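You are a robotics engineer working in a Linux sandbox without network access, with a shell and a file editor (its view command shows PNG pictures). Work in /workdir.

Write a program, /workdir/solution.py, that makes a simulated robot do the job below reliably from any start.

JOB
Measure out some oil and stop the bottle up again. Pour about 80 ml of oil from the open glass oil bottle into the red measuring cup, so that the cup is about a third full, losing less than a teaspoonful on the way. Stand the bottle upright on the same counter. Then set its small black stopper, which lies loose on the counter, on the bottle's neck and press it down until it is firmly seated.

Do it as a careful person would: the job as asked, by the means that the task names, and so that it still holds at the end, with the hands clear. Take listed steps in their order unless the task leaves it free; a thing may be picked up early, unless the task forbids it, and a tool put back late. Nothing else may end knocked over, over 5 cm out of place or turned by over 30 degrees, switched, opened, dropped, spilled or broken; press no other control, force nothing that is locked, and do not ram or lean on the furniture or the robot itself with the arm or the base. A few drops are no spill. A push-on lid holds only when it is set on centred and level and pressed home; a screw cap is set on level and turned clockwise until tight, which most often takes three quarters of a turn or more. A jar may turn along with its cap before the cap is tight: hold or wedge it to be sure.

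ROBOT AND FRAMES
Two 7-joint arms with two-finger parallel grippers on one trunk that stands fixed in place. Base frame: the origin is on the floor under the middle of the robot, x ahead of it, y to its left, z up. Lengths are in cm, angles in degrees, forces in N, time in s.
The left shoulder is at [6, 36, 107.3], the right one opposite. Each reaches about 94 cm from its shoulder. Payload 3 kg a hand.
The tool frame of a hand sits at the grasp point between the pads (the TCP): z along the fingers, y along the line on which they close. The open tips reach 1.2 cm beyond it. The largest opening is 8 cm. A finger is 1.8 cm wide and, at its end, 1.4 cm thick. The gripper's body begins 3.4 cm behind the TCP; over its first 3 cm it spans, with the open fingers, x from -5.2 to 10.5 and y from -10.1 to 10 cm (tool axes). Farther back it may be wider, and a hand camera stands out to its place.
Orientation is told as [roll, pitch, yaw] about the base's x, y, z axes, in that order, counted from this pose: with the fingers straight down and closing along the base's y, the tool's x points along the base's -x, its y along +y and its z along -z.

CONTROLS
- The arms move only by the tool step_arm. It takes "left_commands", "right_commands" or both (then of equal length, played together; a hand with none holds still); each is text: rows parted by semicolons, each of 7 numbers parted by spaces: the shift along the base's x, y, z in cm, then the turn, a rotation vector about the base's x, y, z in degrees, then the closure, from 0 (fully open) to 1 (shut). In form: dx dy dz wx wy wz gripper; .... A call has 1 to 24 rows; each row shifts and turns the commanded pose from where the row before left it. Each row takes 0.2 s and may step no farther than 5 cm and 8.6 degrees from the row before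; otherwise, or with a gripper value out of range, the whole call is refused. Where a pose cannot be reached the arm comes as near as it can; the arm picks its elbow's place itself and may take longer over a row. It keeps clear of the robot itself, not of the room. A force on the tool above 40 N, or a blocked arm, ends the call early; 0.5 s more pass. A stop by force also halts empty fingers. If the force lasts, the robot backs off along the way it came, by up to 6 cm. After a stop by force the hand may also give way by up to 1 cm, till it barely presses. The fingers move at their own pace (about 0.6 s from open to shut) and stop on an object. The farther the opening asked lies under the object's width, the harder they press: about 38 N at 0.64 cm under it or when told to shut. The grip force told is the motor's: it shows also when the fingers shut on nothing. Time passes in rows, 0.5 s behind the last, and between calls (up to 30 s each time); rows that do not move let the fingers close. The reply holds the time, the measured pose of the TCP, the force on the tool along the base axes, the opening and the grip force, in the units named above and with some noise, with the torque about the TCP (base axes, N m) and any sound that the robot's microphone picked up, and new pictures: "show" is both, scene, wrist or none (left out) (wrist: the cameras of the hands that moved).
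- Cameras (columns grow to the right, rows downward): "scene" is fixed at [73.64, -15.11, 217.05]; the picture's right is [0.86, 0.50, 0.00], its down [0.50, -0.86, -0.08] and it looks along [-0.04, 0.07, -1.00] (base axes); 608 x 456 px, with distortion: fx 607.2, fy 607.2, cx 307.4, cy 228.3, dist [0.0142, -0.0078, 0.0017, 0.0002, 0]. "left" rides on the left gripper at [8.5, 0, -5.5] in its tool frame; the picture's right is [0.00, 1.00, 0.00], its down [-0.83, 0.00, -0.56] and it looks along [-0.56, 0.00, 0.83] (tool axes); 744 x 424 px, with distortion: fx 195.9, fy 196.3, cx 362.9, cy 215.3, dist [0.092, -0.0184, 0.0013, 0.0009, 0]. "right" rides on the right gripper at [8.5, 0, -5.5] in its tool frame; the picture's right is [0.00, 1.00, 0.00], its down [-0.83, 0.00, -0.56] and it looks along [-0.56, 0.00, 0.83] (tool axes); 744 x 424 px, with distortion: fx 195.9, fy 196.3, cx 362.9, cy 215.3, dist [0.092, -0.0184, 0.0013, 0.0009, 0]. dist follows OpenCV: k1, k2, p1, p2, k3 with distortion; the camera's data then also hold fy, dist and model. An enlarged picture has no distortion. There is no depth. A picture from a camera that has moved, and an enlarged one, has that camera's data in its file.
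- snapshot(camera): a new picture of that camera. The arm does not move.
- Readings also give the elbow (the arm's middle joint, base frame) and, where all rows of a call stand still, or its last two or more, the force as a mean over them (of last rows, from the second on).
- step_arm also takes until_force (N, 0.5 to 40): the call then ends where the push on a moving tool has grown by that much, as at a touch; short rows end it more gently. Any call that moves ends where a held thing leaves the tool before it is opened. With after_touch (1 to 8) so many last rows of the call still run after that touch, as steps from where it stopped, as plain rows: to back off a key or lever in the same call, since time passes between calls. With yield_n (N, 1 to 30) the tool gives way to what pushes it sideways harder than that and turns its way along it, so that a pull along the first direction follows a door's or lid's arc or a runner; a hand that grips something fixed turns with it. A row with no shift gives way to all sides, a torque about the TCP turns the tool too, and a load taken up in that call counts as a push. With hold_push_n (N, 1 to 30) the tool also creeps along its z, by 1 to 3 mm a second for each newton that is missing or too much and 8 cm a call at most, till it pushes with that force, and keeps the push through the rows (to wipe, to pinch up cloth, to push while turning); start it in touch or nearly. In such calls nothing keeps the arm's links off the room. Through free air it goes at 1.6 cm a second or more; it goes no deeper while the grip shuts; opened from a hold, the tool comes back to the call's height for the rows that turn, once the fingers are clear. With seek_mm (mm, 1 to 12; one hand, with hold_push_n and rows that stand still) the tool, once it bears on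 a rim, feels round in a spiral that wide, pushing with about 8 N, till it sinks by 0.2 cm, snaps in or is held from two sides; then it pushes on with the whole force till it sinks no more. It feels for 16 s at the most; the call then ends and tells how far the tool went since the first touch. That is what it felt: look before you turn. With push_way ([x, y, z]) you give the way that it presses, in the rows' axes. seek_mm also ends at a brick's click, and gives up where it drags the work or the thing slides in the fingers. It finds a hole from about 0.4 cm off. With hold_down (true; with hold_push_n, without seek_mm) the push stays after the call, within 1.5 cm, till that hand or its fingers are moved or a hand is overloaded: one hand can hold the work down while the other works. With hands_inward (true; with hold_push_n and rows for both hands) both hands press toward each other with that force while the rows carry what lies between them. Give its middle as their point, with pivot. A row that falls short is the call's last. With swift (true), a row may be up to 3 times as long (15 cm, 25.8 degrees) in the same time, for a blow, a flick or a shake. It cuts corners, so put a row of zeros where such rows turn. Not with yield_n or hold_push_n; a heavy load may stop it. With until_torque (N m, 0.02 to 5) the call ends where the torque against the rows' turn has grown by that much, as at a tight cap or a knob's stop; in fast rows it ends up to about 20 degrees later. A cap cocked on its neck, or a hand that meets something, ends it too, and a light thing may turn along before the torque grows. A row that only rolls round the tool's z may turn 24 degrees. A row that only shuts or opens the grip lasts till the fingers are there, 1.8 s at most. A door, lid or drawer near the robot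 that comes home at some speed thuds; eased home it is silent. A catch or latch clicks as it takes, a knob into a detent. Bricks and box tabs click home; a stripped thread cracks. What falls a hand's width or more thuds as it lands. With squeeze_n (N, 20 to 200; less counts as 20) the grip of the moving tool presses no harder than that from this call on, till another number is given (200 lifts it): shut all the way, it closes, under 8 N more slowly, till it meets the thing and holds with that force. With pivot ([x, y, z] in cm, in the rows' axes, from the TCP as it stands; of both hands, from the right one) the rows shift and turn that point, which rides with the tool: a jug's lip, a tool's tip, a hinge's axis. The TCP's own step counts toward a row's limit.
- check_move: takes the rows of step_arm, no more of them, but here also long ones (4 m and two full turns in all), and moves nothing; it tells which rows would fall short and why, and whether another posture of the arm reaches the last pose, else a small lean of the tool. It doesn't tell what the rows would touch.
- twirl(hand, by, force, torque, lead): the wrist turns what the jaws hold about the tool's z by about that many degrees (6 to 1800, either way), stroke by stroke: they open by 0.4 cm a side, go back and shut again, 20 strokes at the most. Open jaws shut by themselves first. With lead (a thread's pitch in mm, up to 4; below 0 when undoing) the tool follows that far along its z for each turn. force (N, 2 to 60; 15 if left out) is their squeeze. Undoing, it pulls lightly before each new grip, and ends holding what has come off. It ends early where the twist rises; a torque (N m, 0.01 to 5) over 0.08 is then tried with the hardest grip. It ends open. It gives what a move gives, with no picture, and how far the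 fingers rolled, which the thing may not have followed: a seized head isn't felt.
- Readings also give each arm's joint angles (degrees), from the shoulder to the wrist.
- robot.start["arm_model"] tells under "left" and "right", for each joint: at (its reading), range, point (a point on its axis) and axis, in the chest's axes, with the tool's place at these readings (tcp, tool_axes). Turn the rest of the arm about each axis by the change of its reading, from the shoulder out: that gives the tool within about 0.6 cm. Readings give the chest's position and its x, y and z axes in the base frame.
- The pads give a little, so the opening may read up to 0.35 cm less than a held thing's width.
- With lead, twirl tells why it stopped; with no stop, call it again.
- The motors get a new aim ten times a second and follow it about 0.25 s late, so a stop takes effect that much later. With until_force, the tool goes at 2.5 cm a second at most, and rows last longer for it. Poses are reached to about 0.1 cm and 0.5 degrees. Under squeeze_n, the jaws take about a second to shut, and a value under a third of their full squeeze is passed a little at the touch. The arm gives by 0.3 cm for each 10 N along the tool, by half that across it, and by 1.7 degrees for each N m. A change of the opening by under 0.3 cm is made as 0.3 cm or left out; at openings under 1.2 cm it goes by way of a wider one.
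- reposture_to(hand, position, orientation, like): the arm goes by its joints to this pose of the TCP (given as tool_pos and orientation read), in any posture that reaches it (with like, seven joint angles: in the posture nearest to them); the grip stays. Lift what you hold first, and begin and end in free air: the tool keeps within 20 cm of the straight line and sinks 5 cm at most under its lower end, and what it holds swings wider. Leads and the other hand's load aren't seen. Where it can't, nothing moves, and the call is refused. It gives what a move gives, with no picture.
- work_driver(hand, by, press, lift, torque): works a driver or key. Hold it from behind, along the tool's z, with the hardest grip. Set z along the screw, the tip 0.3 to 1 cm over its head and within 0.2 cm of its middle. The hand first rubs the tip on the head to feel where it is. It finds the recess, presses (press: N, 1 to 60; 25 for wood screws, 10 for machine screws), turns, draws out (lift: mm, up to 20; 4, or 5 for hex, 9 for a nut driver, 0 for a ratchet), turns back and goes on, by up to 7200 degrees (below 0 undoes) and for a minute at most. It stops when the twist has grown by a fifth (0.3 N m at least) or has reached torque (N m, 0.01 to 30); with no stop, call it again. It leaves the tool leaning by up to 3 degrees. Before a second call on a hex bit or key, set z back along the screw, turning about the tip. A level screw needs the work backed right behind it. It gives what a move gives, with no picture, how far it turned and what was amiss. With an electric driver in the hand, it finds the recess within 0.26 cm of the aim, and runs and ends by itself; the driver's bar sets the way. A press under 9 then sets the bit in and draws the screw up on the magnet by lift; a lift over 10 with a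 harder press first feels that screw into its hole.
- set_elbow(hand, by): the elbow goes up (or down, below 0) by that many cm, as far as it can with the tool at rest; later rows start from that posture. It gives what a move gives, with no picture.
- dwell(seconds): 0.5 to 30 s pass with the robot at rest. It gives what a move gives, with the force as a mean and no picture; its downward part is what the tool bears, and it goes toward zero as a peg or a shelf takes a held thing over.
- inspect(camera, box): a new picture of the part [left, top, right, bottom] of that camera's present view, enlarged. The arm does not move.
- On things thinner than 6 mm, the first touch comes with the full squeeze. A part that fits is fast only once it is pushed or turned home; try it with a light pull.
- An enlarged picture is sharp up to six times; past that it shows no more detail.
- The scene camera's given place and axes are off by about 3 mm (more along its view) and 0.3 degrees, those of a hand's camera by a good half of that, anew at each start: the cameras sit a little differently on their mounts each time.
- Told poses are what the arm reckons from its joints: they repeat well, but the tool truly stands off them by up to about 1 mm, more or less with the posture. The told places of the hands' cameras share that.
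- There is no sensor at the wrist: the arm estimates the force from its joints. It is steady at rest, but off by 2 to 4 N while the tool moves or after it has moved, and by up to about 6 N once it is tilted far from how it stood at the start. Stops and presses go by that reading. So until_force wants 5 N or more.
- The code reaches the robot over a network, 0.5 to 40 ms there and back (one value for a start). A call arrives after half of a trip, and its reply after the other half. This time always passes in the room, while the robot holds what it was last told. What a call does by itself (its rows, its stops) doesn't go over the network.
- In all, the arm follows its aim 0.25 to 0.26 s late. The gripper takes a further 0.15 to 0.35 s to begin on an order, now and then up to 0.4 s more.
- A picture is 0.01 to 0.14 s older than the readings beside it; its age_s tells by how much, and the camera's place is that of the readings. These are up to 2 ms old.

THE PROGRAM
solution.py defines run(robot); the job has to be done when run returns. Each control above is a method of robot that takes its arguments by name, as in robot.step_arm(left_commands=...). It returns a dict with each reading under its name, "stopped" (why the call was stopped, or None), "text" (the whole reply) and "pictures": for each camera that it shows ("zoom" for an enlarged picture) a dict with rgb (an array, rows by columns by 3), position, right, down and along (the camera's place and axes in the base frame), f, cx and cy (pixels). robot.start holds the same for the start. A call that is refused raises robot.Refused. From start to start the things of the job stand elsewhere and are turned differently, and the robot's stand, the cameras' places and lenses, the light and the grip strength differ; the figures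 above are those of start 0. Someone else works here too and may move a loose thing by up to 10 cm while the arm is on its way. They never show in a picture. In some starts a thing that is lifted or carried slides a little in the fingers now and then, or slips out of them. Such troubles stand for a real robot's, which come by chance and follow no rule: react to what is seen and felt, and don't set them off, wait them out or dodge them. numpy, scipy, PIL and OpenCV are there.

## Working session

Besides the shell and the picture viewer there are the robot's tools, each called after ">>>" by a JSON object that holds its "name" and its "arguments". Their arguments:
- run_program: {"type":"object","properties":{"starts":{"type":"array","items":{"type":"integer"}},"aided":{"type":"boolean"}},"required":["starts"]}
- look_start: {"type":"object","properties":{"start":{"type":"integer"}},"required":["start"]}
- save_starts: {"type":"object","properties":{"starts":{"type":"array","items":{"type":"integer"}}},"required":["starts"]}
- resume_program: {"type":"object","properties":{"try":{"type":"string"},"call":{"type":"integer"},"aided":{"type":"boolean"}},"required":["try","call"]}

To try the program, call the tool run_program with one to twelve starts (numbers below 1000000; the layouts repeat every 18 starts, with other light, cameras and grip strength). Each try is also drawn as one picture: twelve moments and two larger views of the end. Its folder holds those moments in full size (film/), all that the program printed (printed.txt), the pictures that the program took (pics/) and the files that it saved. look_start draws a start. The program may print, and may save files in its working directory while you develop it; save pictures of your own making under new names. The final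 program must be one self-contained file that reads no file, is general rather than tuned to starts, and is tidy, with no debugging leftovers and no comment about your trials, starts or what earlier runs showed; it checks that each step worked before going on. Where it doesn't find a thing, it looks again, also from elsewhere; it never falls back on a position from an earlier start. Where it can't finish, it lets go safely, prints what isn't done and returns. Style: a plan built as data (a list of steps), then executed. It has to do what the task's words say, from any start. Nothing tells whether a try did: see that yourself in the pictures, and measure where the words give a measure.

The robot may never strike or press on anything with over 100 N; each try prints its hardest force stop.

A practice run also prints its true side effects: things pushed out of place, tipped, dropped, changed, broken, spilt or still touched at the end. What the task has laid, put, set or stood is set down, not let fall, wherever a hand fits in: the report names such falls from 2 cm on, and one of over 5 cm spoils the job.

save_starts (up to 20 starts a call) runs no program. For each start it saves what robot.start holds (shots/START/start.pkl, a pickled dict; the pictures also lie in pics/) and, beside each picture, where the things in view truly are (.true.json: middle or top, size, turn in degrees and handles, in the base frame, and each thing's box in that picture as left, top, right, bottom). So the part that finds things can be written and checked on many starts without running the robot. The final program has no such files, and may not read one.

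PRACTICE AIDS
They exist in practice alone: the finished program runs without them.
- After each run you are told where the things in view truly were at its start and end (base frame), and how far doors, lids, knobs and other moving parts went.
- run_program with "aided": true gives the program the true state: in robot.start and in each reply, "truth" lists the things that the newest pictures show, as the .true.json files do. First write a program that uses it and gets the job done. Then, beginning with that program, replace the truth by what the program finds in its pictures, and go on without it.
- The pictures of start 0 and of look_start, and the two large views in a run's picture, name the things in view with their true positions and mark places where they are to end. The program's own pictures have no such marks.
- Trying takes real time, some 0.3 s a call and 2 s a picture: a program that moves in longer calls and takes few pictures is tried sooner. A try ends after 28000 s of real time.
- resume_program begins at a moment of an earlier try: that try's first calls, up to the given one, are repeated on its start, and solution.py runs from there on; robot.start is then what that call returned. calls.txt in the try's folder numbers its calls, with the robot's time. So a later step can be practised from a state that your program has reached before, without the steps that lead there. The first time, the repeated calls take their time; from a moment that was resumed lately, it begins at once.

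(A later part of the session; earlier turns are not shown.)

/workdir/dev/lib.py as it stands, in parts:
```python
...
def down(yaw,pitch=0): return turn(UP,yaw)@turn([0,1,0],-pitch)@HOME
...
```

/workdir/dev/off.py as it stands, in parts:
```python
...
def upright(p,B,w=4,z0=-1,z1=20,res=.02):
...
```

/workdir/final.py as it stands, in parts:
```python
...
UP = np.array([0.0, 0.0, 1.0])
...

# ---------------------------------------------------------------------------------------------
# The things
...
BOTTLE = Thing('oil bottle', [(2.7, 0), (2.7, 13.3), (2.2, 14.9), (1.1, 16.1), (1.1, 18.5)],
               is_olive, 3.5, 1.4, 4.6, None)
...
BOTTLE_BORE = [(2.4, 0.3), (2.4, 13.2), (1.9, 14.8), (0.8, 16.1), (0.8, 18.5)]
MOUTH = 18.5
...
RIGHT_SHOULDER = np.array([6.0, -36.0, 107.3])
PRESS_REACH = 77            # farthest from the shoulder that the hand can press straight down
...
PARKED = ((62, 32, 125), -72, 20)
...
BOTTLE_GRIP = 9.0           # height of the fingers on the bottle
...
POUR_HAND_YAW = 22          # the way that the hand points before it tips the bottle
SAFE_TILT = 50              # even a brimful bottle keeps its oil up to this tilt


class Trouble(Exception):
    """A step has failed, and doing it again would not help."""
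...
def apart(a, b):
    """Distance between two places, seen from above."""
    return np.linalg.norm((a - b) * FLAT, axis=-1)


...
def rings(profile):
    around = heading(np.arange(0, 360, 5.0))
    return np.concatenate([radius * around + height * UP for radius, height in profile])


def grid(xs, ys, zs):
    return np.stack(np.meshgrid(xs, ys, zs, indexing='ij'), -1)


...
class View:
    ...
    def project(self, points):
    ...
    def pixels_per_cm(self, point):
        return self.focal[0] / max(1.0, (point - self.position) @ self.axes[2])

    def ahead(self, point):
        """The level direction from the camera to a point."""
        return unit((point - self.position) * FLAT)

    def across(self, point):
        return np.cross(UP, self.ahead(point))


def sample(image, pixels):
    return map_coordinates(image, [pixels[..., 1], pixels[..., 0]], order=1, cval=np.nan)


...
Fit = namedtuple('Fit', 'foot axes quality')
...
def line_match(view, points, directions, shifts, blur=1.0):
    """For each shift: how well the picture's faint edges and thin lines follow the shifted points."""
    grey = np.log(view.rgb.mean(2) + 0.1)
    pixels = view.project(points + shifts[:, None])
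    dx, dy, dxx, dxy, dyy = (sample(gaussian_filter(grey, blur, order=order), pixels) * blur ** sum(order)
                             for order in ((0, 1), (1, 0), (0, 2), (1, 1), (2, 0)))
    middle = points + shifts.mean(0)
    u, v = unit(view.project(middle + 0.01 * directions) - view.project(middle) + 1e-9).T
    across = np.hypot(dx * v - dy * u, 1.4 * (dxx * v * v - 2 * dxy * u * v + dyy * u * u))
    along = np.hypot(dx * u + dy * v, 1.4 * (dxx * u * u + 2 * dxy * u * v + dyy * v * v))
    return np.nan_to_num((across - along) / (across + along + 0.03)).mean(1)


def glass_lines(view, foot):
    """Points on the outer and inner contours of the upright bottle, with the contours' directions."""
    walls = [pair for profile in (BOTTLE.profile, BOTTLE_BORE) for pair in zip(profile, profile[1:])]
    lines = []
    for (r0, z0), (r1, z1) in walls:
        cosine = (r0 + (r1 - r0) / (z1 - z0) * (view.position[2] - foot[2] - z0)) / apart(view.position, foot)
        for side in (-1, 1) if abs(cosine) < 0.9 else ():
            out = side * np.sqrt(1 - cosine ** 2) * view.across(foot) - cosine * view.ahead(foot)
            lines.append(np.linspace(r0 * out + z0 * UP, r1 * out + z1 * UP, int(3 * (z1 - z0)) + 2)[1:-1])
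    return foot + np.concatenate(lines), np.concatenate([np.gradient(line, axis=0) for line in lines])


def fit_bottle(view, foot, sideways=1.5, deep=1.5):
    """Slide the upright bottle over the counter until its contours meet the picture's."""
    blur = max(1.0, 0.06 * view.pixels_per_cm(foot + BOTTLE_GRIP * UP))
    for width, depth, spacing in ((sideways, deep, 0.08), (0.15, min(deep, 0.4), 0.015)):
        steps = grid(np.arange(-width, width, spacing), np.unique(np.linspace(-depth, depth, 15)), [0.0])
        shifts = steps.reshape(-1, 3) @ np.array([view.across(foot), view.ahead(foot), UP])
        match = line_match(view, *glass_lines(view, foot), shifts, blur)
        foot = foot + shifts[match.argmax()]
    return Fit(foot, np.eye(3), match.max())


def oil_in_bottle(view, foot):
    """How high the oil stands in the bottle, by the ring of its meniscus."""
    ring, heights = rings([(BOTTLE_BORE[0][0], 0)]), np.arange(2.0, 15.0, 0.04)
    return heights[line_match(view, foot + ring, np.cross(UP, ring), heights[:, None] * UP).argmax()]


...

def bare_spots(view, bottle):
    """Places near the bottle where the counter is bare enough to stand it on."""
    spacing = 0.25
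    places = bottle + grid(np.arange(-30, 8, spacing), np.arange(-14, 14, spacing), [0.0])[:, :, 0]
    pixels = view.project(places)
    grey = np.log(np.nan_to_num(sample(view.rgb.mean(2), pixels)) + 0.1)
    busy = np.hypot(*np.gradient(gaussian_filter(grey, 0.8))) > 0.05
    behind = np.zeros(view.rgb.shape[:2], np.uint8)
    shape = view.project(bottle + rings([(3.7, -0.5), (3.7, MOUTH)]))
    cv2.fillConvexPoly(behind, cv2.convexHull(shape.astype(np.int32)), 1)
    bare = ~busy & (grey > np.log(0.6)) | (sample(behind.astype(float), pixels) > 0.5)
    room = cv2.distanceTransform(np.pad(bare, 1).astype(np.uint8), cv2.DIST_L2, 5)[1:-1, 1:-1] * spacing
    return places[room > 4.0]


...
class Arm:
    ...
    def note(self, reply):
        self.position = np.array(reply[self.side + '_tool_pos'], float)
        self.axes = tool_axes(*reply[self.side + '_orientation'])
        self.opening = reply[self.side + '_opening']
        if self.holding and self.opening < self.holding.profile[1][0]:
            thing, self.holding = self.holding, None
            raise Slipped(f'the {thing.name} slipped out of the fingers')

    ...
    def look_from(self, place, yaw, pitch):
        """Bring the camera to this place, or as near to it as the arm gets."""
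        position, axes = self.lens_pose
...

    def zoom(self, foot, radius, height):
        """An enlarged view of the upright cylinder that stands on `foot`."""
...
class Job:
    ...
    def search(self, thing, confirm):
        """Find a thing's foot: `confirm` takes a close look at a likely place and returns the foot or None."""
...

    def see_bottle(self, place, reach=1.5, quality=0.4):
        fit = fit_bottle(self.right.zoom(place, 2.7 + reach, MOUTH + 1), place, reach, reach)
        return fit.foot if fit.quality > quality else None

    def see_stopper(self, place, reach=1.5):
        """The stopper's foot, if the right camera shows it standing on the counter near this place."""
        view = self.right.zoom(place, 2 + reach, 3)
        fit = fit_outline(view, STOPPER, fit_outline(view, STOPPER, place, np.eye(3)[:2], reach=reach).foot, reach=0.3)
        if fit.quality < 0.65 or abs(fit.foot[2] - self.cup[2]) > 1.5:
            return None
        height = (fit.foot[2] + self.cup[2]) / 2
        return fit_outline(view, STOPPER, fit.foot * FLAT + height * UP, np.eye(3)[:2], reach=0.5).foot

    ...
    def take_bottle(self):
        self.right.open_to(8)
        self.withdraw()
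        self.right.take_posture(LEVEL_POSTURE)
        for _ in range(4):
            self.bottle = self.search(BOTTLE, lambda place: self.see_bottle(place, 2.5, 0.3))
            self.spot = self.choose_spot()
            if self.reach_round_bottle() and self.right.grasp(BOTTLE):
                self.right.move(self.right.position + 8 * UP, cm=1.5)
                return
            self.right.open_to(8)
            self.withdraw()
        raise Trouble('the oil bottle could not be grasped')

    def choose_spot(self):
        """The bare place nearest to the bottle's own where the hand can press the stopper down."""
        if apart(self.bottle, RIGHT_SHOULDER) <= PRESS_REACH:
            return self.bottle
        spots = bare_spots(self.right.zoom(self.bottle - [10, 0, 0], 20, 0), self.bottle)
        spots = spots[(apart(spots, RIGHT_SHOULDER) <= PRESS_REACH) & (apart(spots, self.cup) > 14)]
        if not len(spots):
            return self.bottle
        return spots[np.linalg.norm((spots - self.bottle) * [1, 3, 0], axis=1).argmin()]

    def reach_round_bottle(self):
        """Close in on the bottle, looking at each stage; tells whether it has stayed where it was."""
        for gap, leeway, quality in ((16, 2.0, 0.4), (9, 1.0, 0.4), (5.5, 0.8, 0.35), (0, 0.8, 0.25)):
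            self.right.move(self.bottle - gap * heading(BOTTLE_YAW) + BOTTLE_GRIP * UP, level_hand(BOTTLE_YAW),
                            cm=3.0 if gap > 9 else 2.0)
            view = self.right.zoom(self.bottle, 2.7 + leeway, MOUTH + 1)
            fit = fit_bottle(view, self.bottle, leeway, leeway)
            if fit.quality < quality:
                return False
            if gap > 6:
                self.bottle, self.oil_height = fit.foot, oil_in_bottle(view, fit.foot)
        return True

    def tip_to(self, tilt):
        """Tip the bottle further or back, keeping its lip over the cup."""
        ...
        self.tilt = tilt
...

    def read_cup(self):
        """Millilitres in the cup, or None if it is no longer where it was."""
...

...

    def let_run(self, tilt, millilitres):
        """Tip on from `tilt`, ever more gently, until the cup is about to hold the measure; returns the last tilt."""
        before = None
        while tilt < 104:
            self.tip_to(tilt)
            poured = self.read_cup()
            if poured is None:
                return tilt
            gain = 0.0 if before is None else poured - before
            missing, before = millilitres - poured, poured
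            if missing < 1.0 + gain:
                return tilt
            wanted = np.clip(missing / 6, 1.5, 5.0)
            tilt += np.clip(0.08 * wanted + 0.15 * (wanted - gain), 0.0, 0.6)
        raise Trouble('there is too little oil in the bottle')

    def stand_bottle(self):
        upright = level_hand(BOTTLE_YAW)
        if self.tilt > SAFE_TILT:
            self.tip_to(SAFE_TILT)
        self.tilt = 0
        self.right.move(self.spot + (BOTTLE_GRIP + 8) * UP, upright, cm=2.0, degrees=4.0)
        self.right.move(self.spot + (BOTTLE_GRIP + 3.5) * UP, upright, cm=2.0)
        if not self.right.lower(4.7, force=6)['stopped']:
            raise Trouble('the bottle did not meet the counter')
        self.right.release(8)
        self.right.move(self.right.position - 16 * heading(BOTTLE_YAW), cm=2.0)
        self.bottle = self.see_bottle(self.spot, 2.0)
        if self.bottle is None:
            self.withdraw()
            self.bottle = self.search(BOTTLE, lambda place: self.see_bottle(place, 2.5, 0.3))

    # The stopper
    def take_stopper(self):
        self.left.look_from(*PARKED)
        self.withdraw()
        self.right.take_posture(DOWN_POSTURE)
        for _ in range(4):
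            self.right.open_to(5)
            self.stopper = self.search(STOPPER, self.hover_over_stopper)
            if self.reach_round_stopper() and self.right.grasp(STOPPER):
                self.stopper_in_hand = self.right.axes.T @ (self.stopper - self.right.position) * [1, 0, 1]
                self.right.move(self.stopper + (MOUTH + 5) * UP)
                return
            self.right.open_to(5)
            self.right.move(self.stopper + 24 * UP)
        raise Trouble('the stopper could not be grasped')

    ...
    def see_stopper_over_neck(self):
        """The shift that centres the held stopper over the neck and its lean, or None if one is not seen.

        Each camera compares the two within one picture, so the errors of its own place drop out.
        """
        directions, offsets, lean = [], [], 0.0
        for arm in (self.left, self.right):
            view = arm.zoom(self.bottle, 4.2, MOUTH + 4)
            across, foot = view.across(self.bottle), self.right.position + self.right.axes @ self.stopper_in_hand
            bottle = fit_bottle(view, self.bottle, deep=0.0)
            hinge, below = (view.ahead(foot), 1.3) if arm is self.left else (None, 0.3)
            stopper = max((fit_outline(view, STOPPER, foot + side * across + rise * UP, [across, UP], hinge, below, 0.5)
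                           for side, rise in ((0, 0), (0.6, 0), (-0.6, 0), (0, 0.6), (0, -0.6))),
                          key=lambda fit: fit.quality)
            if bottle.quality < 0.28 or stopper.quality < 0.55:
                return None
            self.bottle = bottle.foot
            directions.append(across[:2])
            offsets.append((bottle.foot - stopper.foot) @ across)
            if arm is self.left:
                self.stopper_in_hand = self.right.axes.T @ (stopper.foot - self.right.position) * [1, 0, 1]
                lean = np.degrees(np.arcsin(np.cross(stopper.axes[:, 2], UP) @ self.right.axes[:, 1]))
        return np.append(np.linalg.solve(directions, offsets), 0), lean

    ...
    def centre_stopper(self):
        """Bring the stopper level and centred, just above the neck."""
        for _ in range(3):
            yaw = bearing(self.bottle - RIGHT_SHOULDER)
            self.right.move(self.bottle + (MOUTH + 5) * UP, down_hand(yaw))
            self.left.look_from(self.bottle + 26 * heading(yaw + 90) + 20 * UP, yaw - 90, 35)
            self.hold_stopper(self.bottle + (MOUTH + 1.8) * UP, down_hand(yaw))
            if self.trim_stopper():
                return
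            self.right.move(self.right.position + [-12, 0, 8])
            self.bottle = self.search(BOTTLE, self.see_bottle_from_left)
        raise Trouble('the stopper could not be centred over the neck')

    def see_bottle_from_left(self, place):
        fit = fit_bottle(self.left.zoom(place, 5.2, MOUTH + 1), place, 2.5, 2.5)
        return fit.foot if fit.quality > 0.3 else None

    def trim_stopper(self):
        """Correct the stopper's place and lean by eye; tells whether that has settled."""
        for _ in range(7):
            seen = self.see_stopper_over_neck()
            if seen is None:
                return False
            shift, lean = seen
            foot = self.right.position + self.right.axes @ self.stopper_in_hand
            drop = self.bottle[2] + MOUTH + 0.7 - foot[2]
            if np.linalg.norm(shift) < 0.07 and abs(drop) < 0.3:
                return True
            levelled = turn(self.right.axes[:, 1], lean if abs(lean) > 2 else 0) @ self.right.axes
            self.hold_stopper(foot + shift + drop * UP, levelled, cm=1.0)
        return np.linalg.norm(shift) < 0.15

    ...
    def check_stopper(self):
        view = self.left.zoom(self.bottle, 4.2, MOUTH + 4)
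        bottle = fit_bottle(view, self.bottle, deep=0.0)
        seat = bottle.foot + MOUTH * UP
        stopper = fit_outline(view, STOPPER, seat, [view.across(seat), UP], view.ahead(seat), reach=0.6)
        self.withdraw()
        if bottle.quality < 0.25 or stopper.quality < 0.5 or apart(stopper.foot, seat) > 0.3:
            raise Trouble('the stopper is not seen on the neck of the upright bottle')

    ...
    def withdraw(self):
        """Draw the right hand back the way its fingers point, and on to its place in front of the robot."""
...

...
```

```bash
        self.right.follow([(place, self.right.axes) for place in (back, over, home)], within=3.0)

    def put_down(self):
        """Set down whatever is in hand, and get clear."""
        if self.right.holding is BOTTLE:
            self.stand_bottle()
        elif self.right.holding is STOPPER:
            self.right.move(self.right.position + 3 * UP, within=3.0)
            self.right.move(self.stopper + (MOUTH + 5) * UP, self.stopper_axes(self.stopper), within=3.0)
            self.right.move(self.stopper + 4.5 * UP)
            self.right.lower(4.0, force=6)
            self.right.release(5)
            self.right.move(self.stopper + 24 * UP, within=3.0)
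        self.withdraw()


# A step's `retake` names the step to go back to if the thing in hand slips out during it.
Step = namedtuple('Step', 'name action arguments retake')
PLAN = [
    Step('find the measuring cup', Job.find_cup, {}, None),
    Step('take the oil bottle', Job.take_bottle, {}, 'take the oil bottle'),
    Step('pour 80 ml of oil into the cup', Job.pour, {'millilitres': 80}, 'take the oil bottle'),
    Step('stand the bottle upright', Job.stand_bottle, {}, 'take the oil bottle'),
    Step('take the stopper', Job.take_stopper, {}, 'take the stopper'),
    Step('set the stopper on the neck', Job.centre_stopper, {}, 'take the stopper'),
    Step('press the stopper home', Job.press_stopper, {'force': 22}, 'take the stopper'),
    Step('let go of the stopper', Job.let_go_of_stopper, {}, None),
    Step('see that the bottle stands stopped up', Job.check_stopper, {}, None),
]


def run(robot):
    job, names = Job(robot), [step.name for step in PLAN]
    index = slips = 0
    while index < len(PLAN):
        step = PLAN[index]
        try:
            step.action(job, **step.arguments)
            index += 1
        except (Trouble, robot.Refused) as trouble:
            print(f'Could not {step.name}: {trouble}.')
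            if isinstance(trouble, Slipped) and step.retake and slips < 4:
                index, slips, job.tilt = names.index(step.retake), slips + 1, 0
                continue
            try:
                job.put_down()
            except (Trouble, robot.Refused) as further:
                print(f'Could not get clear: {further}.')
            print('Not done: ' + '; '.join(names[index:]) + '.')
            return
    print('The oil is measured out and the bottle is stopped up.')
E
cat > dev/wrap.py <<'E'
import sys,pickle,traceback,importlib.util
import numpy as np
np.set_printoptions(precision=2,suppress=True,linewidth=200)
spec=importlib.util.spec_from_file_location('final','/workdir/final.py'); F=importlib.util.module_from_spec(spec); spec.loader.exec_module(F)
class Proxy:
    def __init__(s,robot):
        s._r=robot; s.start=robot.start; s.Refused=robot.Refused; s.log=[]; s.truth={}; s.read={}; s.out=open('trace.txt','w'); s.n=0; s.note('start',{},robot.start)
    def w(s,*a): print(*a,file=s.out,flush=True)
    def note(s,name,k,r):
        for t in r.get('truth') or []:
            o=s.truth.get(t['name'])
            if t['name'] in('oil bottle','measuring cup','oil bottle stopper') or (o and 'tilt' in t):
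                if o is None or np.abs(np.subtract(o['centre'],t['centre'])).max()>.15 or abs(o['tilt']-t['tilt'])>1: s.w('      truth',t['name'],t['centre'],t['tilt'])
            s.truth[t['name']]=t
        s.read.update({a:v for a,v in r.items() if a.startswith(('left','right','clock'))})
        for c,p in (r.get('pictures') or {}).items():
            fr=[f.name for f in traceback.extract_stack() if f.filename.endswith('final.py')]
            s.log.append(dict(tag='/'.join(fr[1:]),cam=k.get('camera',c),pic=p,truth=dict(s.truth),read=dict(s.read),n=s.n))
        if name in('step_arm','reposture_to'):
            h='left' if 'left_commands' in k else 'right'
            s.w('   ',s.n,r['clock'],h,r[h+'_tool_pos'],r[h+'_opening'],'F',r[h+'_force'],r.get('heard') or '',(r['stopped'] or '')[:110])
    def __getattr__(s,name):
        f=getattr(s._r,name)
        def g(**k):
            r=f(**k); s.n+=1; s.note(name,k,r); return r
        return g
def spy(P,owner,name):
    f=getattr(owner,name)
    def g(*a,**k):
        r=f(*a,**k)
        P.w('  ',name,'[%d]'%(len(P.log)-1),(r.foot,round(float(r.quality),2)) if isinstance(r,F.Fit) else r); return r
    setattr(owner,name,g)
def run(robot,before=None):
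    P=Proxy(robot)
    for n in('likely_places','fit_bottle','oil_in_bottle','spill_tilt'): spy(P,F,n)
    for n in('watch_cup','see_stopper','choose_spot','read_cup','let_run','see_stopper_over_neck','reach_round_stopper'): spy(P,F.Job,n)
    def named(st):
        def a(job,**k): P.w('STEP',st.name); return st.action(job,**k)
        return st._replace(action=a)
    F.PLAN[:]=[named(st) for st in F.PLAN]
    try:
        if before: before(F,P)
        F.run(P)
    finally: pickle.dump(P.log,open('log.pkl','wb'))
E
cat > dev/solution_dev.py <<'E'
import sys; sys.path.insert(0,'/workdir/dev')
import importlib, wrap
def run(robot):
    importlib.reload(wrap); wrap.run(robot)
E
cp dev/solution_dev.py solution.py
cat > t7.py <<'E'
import sys,time; sys.path.insert(0,'dev')
from data import *
import final as F
rng=np.random.default_rng(0)
for tag in ['survey','pre16','pre7','in','stood','neckL','neckR']:
    E=[];Q=[];N=[];t=time.time()
    for s in STARTS:
        e=get(s,tag); v=F.View(e['pic']); P=T(e,'oil bottle'); a=v.ahead(P); l=v.across(P); dp=0 if 'neck' in tag else 1.5
        f=F.fit_bottle(v,P+rng.uniform(-.9,.9)*l+rng.uniform(-.6,.6)*dp*a,deep=dp)
        E.append([(f.foot-P)@a,(f.foot-P)@l]); Q.append(f.quality)
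        N.append(max(F.fit_bottle(v,P+d,deep=dp).quality for d in (3*l,-3*l,6*l,-6*l,5*a)))
    E=np.array(E); print(tag,'mean',E.mean(0),'sd',E.std(0),'\n  q  ',np.array(Q),'\n  neg',np.array(N))
print([F.spill_tilt(h) for h in (6,8,10,11.8,13,14,15)])
E
python3 t7.py
```

```text
survey mean [0.34 0.01] sd [0.77 0.25] 
  q   [0.54 0.44 0.39 0.43 0.4  0.43 0.38 0.39 0.38 0.42 0.28 0.34] 
  neg [0.44 0.32 0.38 0.44 0.3  0.36 0.35 0.29 0.34 0.38 0.3  0.34]
pre16 mean [ 0.12 -0.03] sd [0.34 0.14] 
  q   [0.63 0.61 0.66 0.58 0.64 0.62 0.62 0.56 0.59 0.64 0.6  0.6 ] 
  neg [0.49 0.45 0.5  0.45 0.47 0.5  0.51 0.42 0.46 0.46 0.49 0.48]
pre7 mean [ 0.02 -0.03] sd [0.18 0.12] 
  q   [0.58 0.57 0.62 0.58 0.62 0.61 0.61 0.52 0.58 0.6  0.58 0.59] 
  neg [0.37 0.32 0.36 0.31 0.35 0.36 0.36 0.32 0.3  0.33 0.36 0.33]
in mean [ 0.08 -0.03] sd [0.18 0.11] 
  q   [0.45 0.39 0.48 0.42 0.46 0.41 0.39 0.39 0.39 0.41 0.43 0.4 ] 
  neg [0.22 0.21 0.23 0.23 0.22 0.23 0.25 0.22 0.21 0.24 0.22 0.21]
stood mean [ 0.03 -0.04] sd [0.41 0.13] 
  q   [0.59 0.58 0.63 0.58 0.63 0.57 0.56 0.52 0.56 0.62 0.6  0.56] 
  neg [0.41 0.41 0.46 0.38 0.44 0.43 0.42 0.37 0.42 0.41 0.44 0.43]
neckL mean [ 0.01 -0.03] sd [0.01 0.18] 
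  q   [0.44 0.53 0.42 0.4  0.47 0.45 0.5  0.42 0.45 0.52 0.38 0.51] 
  neg [0.28 0.36 0.33 0.25 0.31 0.31 0.32 0.27 0.29 0.33 0.31 0.35]
neckR mean [ 0.03 -0.  ] sd [0.03 0.05] 
  q   [0.65 0.5  0.62 0.5  0.59 0.62 0.6  0.65 0.61 0.59 0.62 0.61] 
  neg [0.24 0.21 0.27 0.25 0.23 0.25 0.23 0.25 0.21 0.24 0.23 0.23]
[88, 86, 83, 80, 77, 73, 67]
```

```bash
cd /workdir; python3 - <<'E'
s=open('final.py').read()
s=s.replace('''    """For each shift: how well the picture's faint edges and thin lines follow the shifted points."""''','''    """For each shift and point: how well a faint edge or thin line runs through it in its direction."""''')
s=s.replace('''    return np.nan_to_num((across - along) / (across + along + 0.03)).mean(1)
''','''    return np.nan_to_num((across - along) / (across + along + 0.03))
''')
a=s.index('def glass_lines'); b=s.index('def oil_in_bottle')
s=s[:a]+'''def glass_lines(view, foot):
    """Points on the upright bottle's outer and inner contours, left then right, and the contours' directions."""
    walls = [pair for profile in (BOTTLE.profile, BOTTLE_BORE) for pair in zip(profile, profile[1:])]
    lines = []
    for side in (-1, 1):
        for (r0, z0), (r1, z1) in walls:
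            cosine = (r0 + (r1 - r0) / (z1 - z0) * (view.position[2] - foot[2] - z0)) / apart(view.position, foot)
            if abs(cosine) < 0.9:
                out = side * np.sqrt(1 - cosine ** 2) * view.across(foot) - cosine * view.ahead(foot)
                lines.append(np.linspace(r0 * out + z0 * UP, r1 * out + z1 * UP, int(3 * (z1 - z0)) + 2)[1:-1])
    return foot + np.concatenate(lines), np.concatenate([np.gradient(line, axis=0) for line in lines])


def fit_bottle(view, guess, sideways=1.5, deep=1.5):
    """Slide the upright bottle over the counter until the contours of both its sides meet the picture's."""
    foot, blur = guess, max(1.0, 0.06 * view.pixels_per_cm(guess + BOTTLE_GRIP * UP))
    for width, depth, spacing in ((sideways, deep, 0.08), (0.15, min(deep, 0.4), 0.015)):
        steps = grid(np.arange(-width, width, spacing), np.unique(np.linspace(-depth, depth, 15)), [0.0])
        shifts = steps.reshape(-1, 3) @ np.array([view.across(foot), view.ahead(foot), UP])
        match = np.minimum(*np.split(line_match(view, *glass_lines(view, foot), shifts, blur), 2, axis=1)).mean(1)
        foot = foot + shifts[match.argmax()]
    in_range = abs((foot - guess) @ view.ahead(guess)) < deep + 0.3
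    return Fit(foot, np.eye(3), match.max() if in_range else 0.0)


'''+s[b:]
s=s.replace("heights[:, None] * UP).argmax()]","heights[:, None] * UP).mean(1).argmax()]")
open('final.py','w').write(s)
E
python3 t7.py
```

```text
survey mean [ 0.46 -0.02] sd [0.61 0.23] 
  q   [0.44 0.33 0.29 0.32 0.32 0.32 0.25 0.31 0.26 0.31 0.   0.22] 
  neg [0.19 0.22 0.25 0.32 0.2  0.23 0.23 0.22 0.24 0.24 0.2  0.21]
pre16 mean [ 0.18 -0.03] sd [0.38 0.13] 
  q   [0.55 0.52 0.59 0.52 0.58 0.55 0.55 0.47 0.54 0.57 0.52 0.53] 
  neg [0.11 0.19 0.04 0.02 0.37 0.13 0.41 0.   0.37 0.37 0.02 0.01]
pre7 mean [-0.02 -0.01] sd [0.24 0.12] 
  q   [0.5  0.5  0.54 0.52 0.54 0.55 0.53 0.41 0.52 0.53 0.48 0.52] 
  neg [0.   0.19 0.22 0.09 0.   0.08 0.21 0.14 0.16 0.17 0.04 0.07]
in mean [ 0.12 -0.03] sd [0.3  0.12] 
  q   [0.37 0.29 0.4  0.32 0.38 0.33 0.3  0.25 0.31 0.31 0.33 0.31] 
  neg [ 0.   -0.02  0.    0.02  0.01  0.04  0.02  0.    0.03  0.    0.    0.  ]
stood mean [-0.05 -0.01] sd [0.39 0.12] 
  q   [0.51 0.49 0.54 0.51 0.55 0.48 0.46 0.42 0.47 0.55 0.53 0.47] 
  neg [0.1  0.16 0.06 0.28 0.15 0.13 0.28 0.   0.06 0.   0.33 0.07]
neckL mean [ 0.01 -0.03] sd [0.01 0.18] 
  q   [0.31 0.42 0.29 0.28 0.35 0.32 0.38 0.29 0.31 0.38 0.23 0.38] 
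  neg [0.16 0.19 0.21 0.13 0.17 0.19 0.15 0.15 0.14 0.2  0.17 0.21]
neckR mean [0.03 0.01] sd [0.03 0.06] 
  q   [0.61 0.41 0.55 0.39 0.52 0.54 0.55 0.57 0.55 0.53 0.55 0.52] 
  neg [-0.02 -0.    0.03  0.06 -0.01  0.03 -0.01 -0.02  0.    0.01 -0.04  0.02]
[88, 86, 83, 80, 77, 73, 67]
```

```bash
cd /workdir; python3 - <<'E'
s=open('final.py').read()
a=s.index('    def see_bottle(self'); b=s.index('    def see_stopper(self')
s=s[:a]+'''    def find_bottle(self, arm):
        """Find the bottle from afar; this arm's camera confirms that it stands upright."""
        def confirm(place):
            fit = fit_bottle(arm.zoom(place, 5.2, MOUTH + 1), place, 2.5, 0.0)
            return fit.foot if fit.quality > 0.15 else None

        self.bottle = self.search(BOTTLE, confirm)

'''+s[b:]
s=s.replace("            self.bottle = self.search(BOTTLE, lambda place: self.see_bottle(place, 2.5, 0.3))\n            self.spot","            self.find_bottle(self.right)\n            self.spot")
s=s.replace('''        self.bottle = self.see_bottle(self.spot, 2.0)
        if self.bottle is None:
            self.withdraw()
            self.bottle = self.search(BOTTLE, lambda place: self.see_bottle(place, 2.5, 0.3))
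''','''        fit = fit_bottle(self.right.zoom(self.spot, 4.7, MOUTH + 1), self.spot, 2.0, 2.0)
        self.bottle = fit.foot
        if fit.quality < 0.3:
            self.withdraw()
            self.find_bottle(self.right)
''')
s=s.replace("self.bottle = self.search(BOTTLE, self.see_bottle_from_left)","self.find_bottle(self.left)")
a=s.index('    def see_bottle_from_left'); b=s.index('    def trim_stopper')
s=s[:a]+s[b:]
s=s.replace("((16, 2.0, 0.4), (9, 1.0, 0.4), (5.5, 0.8, 0.35), (0, 0.8, 0.25))","((16, 2.5, 0.33), (9, 1.2, 0.3), (5.5, 0.8, 0.22), (0, 0.8, 0.12))")
s=s.replace("if bottle.quality < 0.28 or stopper.quality < 0.55:","if bottle.quality < (0.15 if arm is self.left else 0.22) or stopper.quality < 0.55:")
s=s.replace("if bottle.quality < 0.25 or stopper.quality < 0.5 or","if bottle.quality < 0.15 or stopper.quality < 0.5 or")
open('final.py','w').write(s)
E
python3 -c "import final"
```

```text
(no output)
```

>>> {"name": "run_program", "arguments": {"starts": [1007], "aided": true}}

```text
start 1007: the program ran to its end; ended at 116 s after 138 calls; force stops 0; side effects: none; picture: runs/010_start1007/film.png
truly, at the start (base frame, cm): oil bottle middle [80.0, -14.0, 100.7], turned -94.0 degrees; measuring cup middle [71.8, 8.9, 94.0], turned -105.0 degrees; right counter top [85.0, -30.0, 91.5], turned -90.0 degrees; oil bottle stopper middle [61.1, -4.0, 92.6], turned -90.0 degrees; small cup middle [74.1, -0.5, 93.8], turned -90.0 degrees
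truly, at the end (base frame, cm): oil bottle middle [79.7, -14.1, 100.7], turned -94.0 degrees; measuring cup middle [71.8, 8.9, 94.0], turned -105.0 degrees; right counter top [85.0, -30.0, 91.5], turned -90.0 degrees; salt mill top middle [86.3, 3.6, 102.7], turned to -0.0 degrees (shut 0.0, open 360.0); oil bottle stopper middle [79.7, -14.1, 111.1], turned -93.0 degrees; pepper mill top middle [86.6, 9.7, 102.7], turned to -0.0 degrees (shut 0.0, open 360.0); canister lid middle [93.4, -0.4, 110.1], turned -90.0 degrees; small cup middle [74.1, -0.5, 93.8], turned -90.0 degrees; salt mill middle [86.3, 3.6, 95.9], turned -90.0 degrees; pepper mill middle [86.6, 9.7, 95.9], turned -90.0 degrees; steel canister middle [93.4, -0.4, 100.5], turned -90.0 degrees; ladle middle [102.9, 3.7, 102.7], turned 82.0 degrees; cooking spoon middle [102.8, 0.3, 104.7], turned 144.0 degrees; garlic bulb middle [97.4, -8.0, 96.7], turned -90.0 degrees; wooden spoon middle [105.0, 5.9, 105.0], turned -151.0 degrees; wooden spoon middle [104.7, -1.5, 106.2], turned 127.0 degrees
truly, parts that move: pepper mill top turns from 0 (shut) to 360 (open) degrees: -0 at the start, -0 to -0 on the way, -0 at the end; salt mill top turns from 0 (shut) to 360 (open) degrees: -0 at the start, -0 to -0 on the way, -0 at the end
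The cup holds 85 ml of oil.
The oil is measured out and the bottle is stopped up.
```

```bash
cd /workdir; cut -c1-150 runs/010_start1007/trace.txt | grep -v "^      truth" | sed -e 's/F \[.*\] *//' | awk '!/right \[/ || NR%1==0' | head -190
```

```text
STEP find the measuring cup
   likely_places [5] [array([68.27,  9.64, 92.  ]), array([71.18, 12.55, 90.  ]), array([65.36,  6.73, 94.  ])]
    4 3.4 left [66.55, 19.76, 114.08] 8.01 
   watch_cup [6] [68.77  9.75 91.53]
STEP take the oil bottle
    6 4.6 right [44.88, -26.56, 130.93] 8.01 
    7 6.3 right [49.94, -22.06, 127.01] 8.01 
    8 10.0 right [50.01, -22.01, 127.01] 8.01 
   likely_places [9] [array([ 80.  , -14.36,  91.53]), array([80.64, -9.91, 91.53])]
   fit_bottle [10] (array([ 79.93, -14.01,  91.53]), 0.5)
   choose_spot [11] [ 79.68 -14.01  91.53]
    14 13.1 right [63.92, -12.63, 100.52] 8.01 
   fit_bottle [12] (array([ 80.4 , -13.97,  91.53]), 0.58)
   oil_in_bottle [12] 11.840000000000009
    16 14.5 right [71.49, -13.19, 100.44] 8.01 
   fit_bottle [13] (array([ 79.94, -14.  ,  91.53]), 0.54)
   oil_in_bottle [13] 12.000000000000009
    18 15.6 right [74.45, -13.57, 100.52] 8.01 
   fit_bottle [14] (array([ 80.11, -14.06,  91.53]), 0.52)
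    20 16.8 right [79.97, -13.99, 100.67] 8.01 
   fit_bottle [15] (array([ 80.06, -13.99,  91.53]), 0.32)
    22 18.6 right [79.96, -14.0, 100.65] 5.35 
    23 20.3 right [79.97, -13.98, 108.53] 5.35 
STEP pour 80 ml of oil into the cup
   spill_tilt [15] 79
   read_cup [16] 0.0
    25 22.3 right [63.78, -13.95, 108.6] 5.35 
    26 25.8 right [64.2, 1.95, 105.42] 5.35 
   read_cup [17] 0.0
   read_cup [18] 0.0
    29 28.1 right [63.53, 0.65, 102.26] 5.35 
   read_cup [19] 0.0
    31 28.8 right [63.5, 0.63, 101.99] 5.35 
   read_cup [20] 0.0
    33 29.6 right [63.52, 0.7, 102.11] 5.35 
   read_cup [21] 0.0
    35 30.4 right [63.55, 0.54, 101.96] 5.35 
   read_cup [22] 0.0
    37 31.2 right [63.49, 0.73, 101.76] 5.35 
   read_cup [23] 0.0
    39 32.0 right [63.47, 0.57, 101.77] 5.35 
   read_cup [24] 0.0
    41 32.8 right [63.53, 0.55, 101.68] 5.35 
   read_cup [25] 0.0
    43 33.6 right [63.44, 0.72, 101.56] 5.35 
   read_cup [26] 0.0
    45 34.4 right [63.58, 0.5, 101.57] 5.35 
   read_cup [27] 0.0
    47 35.2 right [63.36, 0.74, 101.31] 5.35 
   read_cup [28] 0.0
    49 36.0 right [63.56, 0.5, 101.3] 5.35 
   read_cup [29] 0.0
    51 36.7 right [63.51, 0.64, 101.31] 5.35 
   read_cup [30] 0.0
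    53 37.5 right [63.43, 0.6, 101.07] 5.35 
   read_cup [31] 0.0
    55 38.3 right [63.48, 0.61, 101.09] 5.35 
   read_cup [32] 0.0
    57 39.1 right [63.6, 0.57, 100.92] 5.35 
   read_cup [33] 0.0
    59 39.9 right [63.44, 0.64, 100.81] 5.35 
   read_cup [34] 8.240000000000002
    61 40.7 right [63.49, 0.62, 100.95] 5.35 
   read_cup [35] 16.480000000000004
    63 41.5 right [63.5, 0.63, 100.82] 5.35 
   read_cup [36] 19.57
    65 42.2 right [63.52, 0.59, 100.78] 5.35 
   read_cup [37] 23.175000000000004
    67 43.0 right [63.48, 0.58, 100.63] 5.35 
   read_cup [38] 27.295
    69 43.8 right [63.51, 0.58, 100.81] 5.35 
   read_cup [39] 31.93
    71 44.6 right [63.48, 0.72, 100.8] 5.35 
   read_cup [40] 37.080000000000005
    73 45.4 right [63.55, 0.65, 100.92] 5.35 
   read_cup [41] 41.714999999999996
    75 46.2 right [63.52, 0.52, 100.92] 5.35 
   read_cup [42] 48.410000000000004
    77 47.0 right [63.49, 0.65, 101.03] 5.35 
   read_cup [43] 50.470000000000006
    79 47.8 right [63.58, 0.7, 101.1] 5.35 
   read_cup [44] 55.10499999999999
    81 48.6 right [63.51, 0.69, 101.11] 5.35 
   read_cup [45] 62.315
    83 49.3 right [63.51, 0.57, 101.14] 5.35 
   read_cup [46] 62.83000000000001
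    85 50.1 right [63.47, 0.71, 101.25] 5.35 
   read_cup [47] 68.495
    87 50.9 right [63.52, 0.68, 101.22] 5.35 
   read_cup [48] 70.03999999999999
    89 51.7 right [63.6, 0.67, 101.23] 5.35 
   read_cup [49] 75.70500000000001
   let_run [49] 90.75479166666658
    91 53.7 right [64.22, 2.02, 105.45] 5.35 
   read_cup [50] 85.49000000000001
    94 56.0 right [64.27, 1.9, 105.42] 5.35 
   read_cup [51] 85.49000000000001
   read_cup [52] 84.975
STEP stand the bottle upright
    97 59.6 right [79.79, -13.95, 108.56] 5.35 
    98 60.8 right [79.67, -14.04, 103.96] 5.35 
    99 65.3 right [79.67, -14.07, 100.65] 5.35 stopped in row 20 (right hand): the force on the tool changed by as much as was as
    100 66.4 right [79.67, -14.07, 100.65] 5.67 
    101 67.5 right [79.67, -14.07, 100.65] 5.95 
    102 69.0 right [79.67, -14.07, 100.65] 6.47 
    103 70.5 right [79.67, -14.08, 100.65] 7.94 
    104 72.7 right [63.71, -12.7, 100.65] 7.94 
   fit_bottle [53] (array([ 80.07, -14.1 ,  91.53]), 0.54)
STEP take the stopper
    106 73.9 left [65.08, 22.65, 122.5] 8.01 
    107 77.4 right [50.08, -22.02, 126.99] 7.94 
    108 81.0 right [50.05, -19.97, 130.04] 7.94 
    109 82.5 right [50.07, -19.98, 130.03] 4.97 
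   likely_places [56] [array([61.36, -3.82, 91.53]), array([71.55,  9.64, 91.53]), array([84.64, 10.  , 91.53])]
    113 85.3 right [61.25, -3.82, 115.52] 4.97 
   see_stopper [57] [61.1  -4.03 91.49]
    115 86.9 right [61.06, -4.0, 103.52] 4.97 
   see_stopper [58] [61.04 -3.99 91.48]
    117 88.1 right [61.06, -3.97, 96.98] 4.97 
   see_stopper [59] [61.02 -4.03 91.49]
    119 88.9 right [60.99, -4.01, 96.06] 4.97 
    120 92.2 right [61.01, -4.07, 93.29] 4.97 
   reach_round_stopper [59] True
    121 93.8 right [61.01, -4.07, 93.29] 2.42 
    122 95.9 right [61.01, -3.96, 115.0] 2.42 
STEP set the stopper on the neck
    123 98.2 right [80.11, -14.17, 114.92] 2.42 
    124 100.1 left [75.51, 1.02, 111.88] 8.01 
    125 100.8 right [80.03, -14.15, 113.71] 2.42 
   fit_bottle [60] (array([ 79.74, -14.2 ,  91.53]), 0.29)
   fit_bottle [61] (array([ 79.71, -14.11,  91.53]), 0.47)
   see_stopper_over_neck [61] (array([-0.46,  0.  ,  0.  ]), np.float64(-0.07725985828436835))
    128 101.9 right [79.59, -14.1, 112.65] 2.42 
   fit_bottle [62] (array([ 79.75, -14.1 ,  91.53]), 0.31)
   fit_bottle [63] (array([ 79.74, -14.06,  91.53]), 0.46)
   see_stopper_over_neck [63] (array([ 0.01, -0.  ,  0.  ]), np.float64(0.005254116260507511))
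STEP press the stopper home
    131 105.5 right [79.61, -14.12, 111.77] 2.42 snap stopped in row 14 (right hand): the force on the tool changed by as much as w
STEP let go of the stopper
    132 106.6 right [79.51, -14.09, 111.65] 2.73 
    133 107.7 right [79.51, -14.1, 111.76] 3.01 
    134 109.6 right [79.51, -14.1, 111.76] 3.53 
    135 111.2 right [79.51, -14.1, 111.76] 5.0 
    136 112.9 right [79.51, -14.09, 119.71] 5.0 
STEP see that the bottle stands stopped up
   fit_bottle [64] (array([ 79.71, -14.07,  91.53]), 0.3)
    138 116.1 right [50.07, -22.0, 126.97] 5.0 
```

View /workdir/runs/010_start1007/film.png

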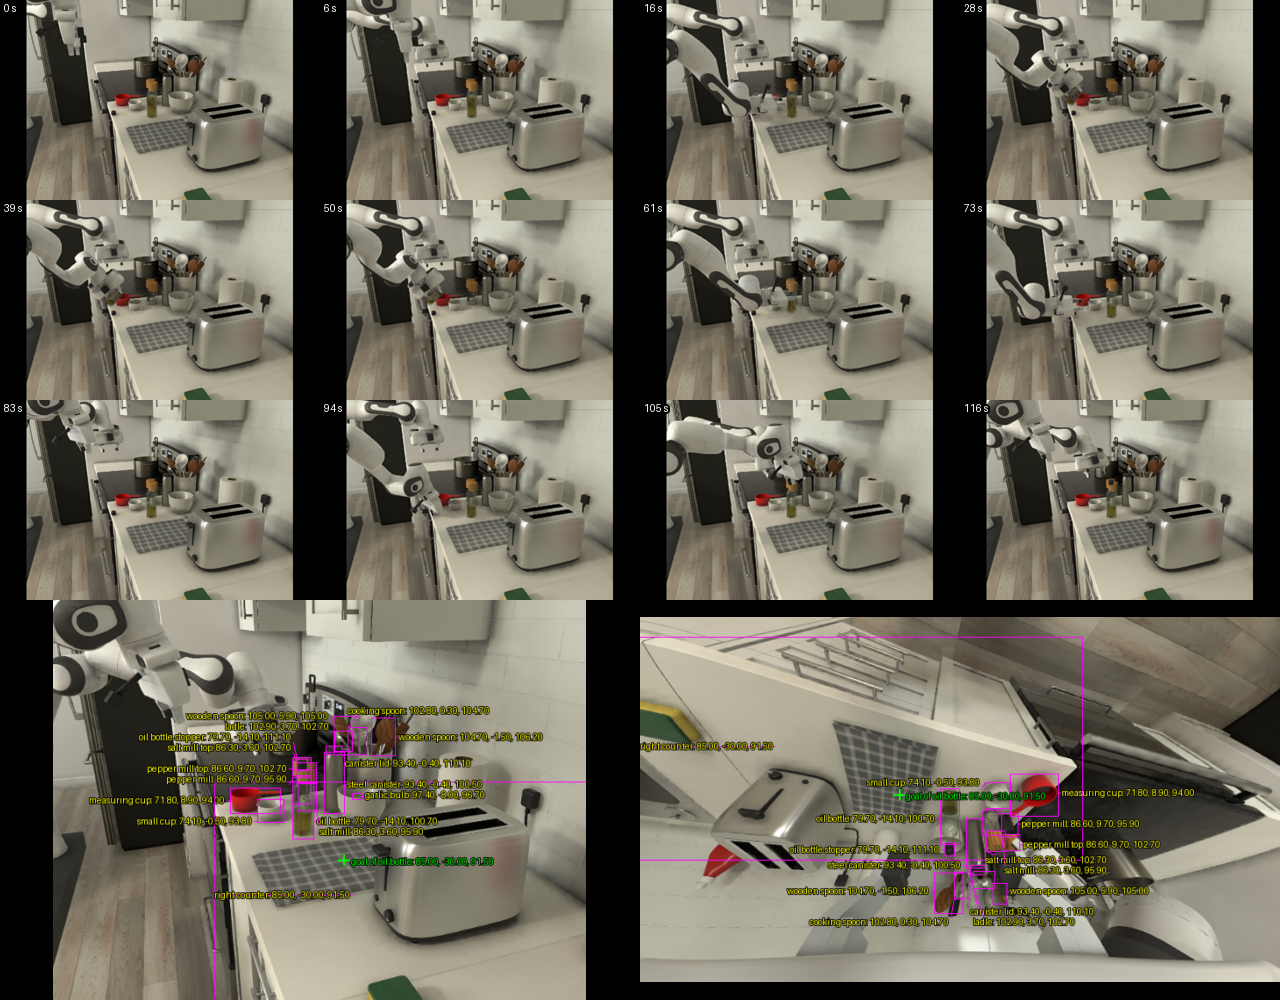

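```bash
cd /workdir; python3 - <<'E'
s=open('final.py').read()
a=s.index('def bare_spots'); b=s.index('# ------',a)
s=s[:a]+'''def room_on_counter(view, bottle):
    """Places round the bottle, and how far the counter is bare about each once the bottle is gone."""
    spacing = 0.25
    places = bottle + grid(np.arange(-30, 14, spacing), np.arange(-16, 16, spacing), [0.0])[:, :, 0]
    pixels = view.project(places)
    grey = np.log(np.nan_to_num(sample(view.rgb.mean(2), pixels)) + 0.1)
    plain = (np.hypot(*np.gradient(gaussian_filter(grey, 0.8))) < 0.05) & (grey > np.log(0.6))
    covered = np.zeros(view.rgb.shape[:2], np.uint8)
    shape = view.project(bottle + rings([(3.7, -0.5), (3.7, MOUTH)]))
    cv2.fillConvexPoly(covered, cv2.convexHull(shape.astype(np.int32)), 1)
    bare = plain | ((sample(covered.astype(float), pixels) > 0.5) & (apart(places, bottle) < 11))
    room = cv2.distanceTransform(np.pad(bare, 1).astype(np.uint8), cv2.DIST_L2, 5)[1:-1, 1:-1] * spacing
    return places.reshape(-1, 3), room.ravel()


'''+s[b:]
a=s.index('    def choose_spot'); b=s.index('    def reach_round_bottle')
s=s[:a]+'''    def choose_spot(self):
        """A roomy place near the bottle's own, close enough for the hand to press the stopper down."""
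        places, room = room_on_counter(self.right.zoom(self.bottle - [8, 0, 0], 24, 0), self.bottle)
        reach = apart(places, RIGHT_SHOULDER)
        no_nearer_than_needed = (places[:, 0] >= self.bottle[0]) | (reach > PRESS_REACH - 3)
        fit_for_it = (room > 3.5) & (reach <= PRESS_REACH) & no_nearer_than_needed
        cost = apart(places, self.bottle) + 3 * np.maximum(6.5 - room, 0)
        return places[fit_for_it][cost[fit_for_it].argmin()] if fit_for_it.any() else self.bottle

'''+s[b:]
a=s.index('    def let_run'); b=s.index('    def stand_bottle')
s=s[:a]+'''    def let_run(self, tilt, millilitres):
        """Tip on from `tilt`, ever more gently, until the cup is about to hold the measure; returns the last tilt."""
        times, amounts = [], []
        while tilt < 104:
            self.tip_to(tilt)
            times.append(self.right.clock)
            amounts.append(self.read_cup())
            if amounts[-1] is None:
                return tilt
            flow = max(0.0, np.polyfit(times[-4:], amounts[-4:], 1)[0]) if len(times) > 1 else 0.0
            missing = millilitres - amounts[-1]
            if missing < RUN_ON * flow:
                return tilt
            wanted = np.clip(missing / 10, 1.2, 5.0)
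            tilt += np.clip(0.06 * wanted + 0.12 * (wanted - flow), -0.3, 0.6)
        raise Trouble('there is too little oil in the bottle')

'''+s[b:]
s=s.replace("SAFE_TILT = 50              # even a brimful bottle keeps its oil up to this tilt\n","SAFE_TILT = 50              # even a brimful bottle keeps its oil up to this tilt\nRUN_ON = 1.8                # seconds' worth of flow that still arrive once the bottle is tipped back\n")
s=s.replace("        self.opening = reply[self.side + '_opening']\n","        self.opening, self.clock = reply[self.side + '_opening'], reply['clock']\n")
s=s.replace("""        self.withdraw()
        if bottle.quality < 0.15 or""","""        self.left.look_from(*PARKED)
        self.withdraw()
        if bottle.quality < 0.15 or""")
open('final.py','w').write(s)
E
cat > rep.py <<'E'
import sys,glob,re,pickle,os; sys.path.insert(0,'dev')
import numpy as np
for d in sorted(sum((glob.glob(f'runs/{r}_start*') for r in sys.argv[1:]),[])):
    t=open(d+'/trace.txt').read(); L=t.splitlines()
    g=lambda p:re.findall(p,t)
    reads=[x for x in g(r'read_cup \[\d+\] (\S+)')]
    f=lambda x:x if x=='None' else '%.0f'%float(x)
    print(d[5:],'h',[round(float(x),1) for x in g(r'oil_in_bottle \[\d+\] (\S+)')],'tilt',[round(float(x),1) for x in g(r'let_run \[\d+\] (\S+)')],'ml',' '.join(map(f,reads[-9:])),'| searches',len(g('likely_places')),'looks',len(g('see_stopper_over_neck')),'steps',len(g('STEP')),'heard',g(r'\] ([a-z]+) (?:stopped|$)')+g(r'\] (thud\w*)'))
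E
python3 -c "import final"
```

```text
(no output)
```

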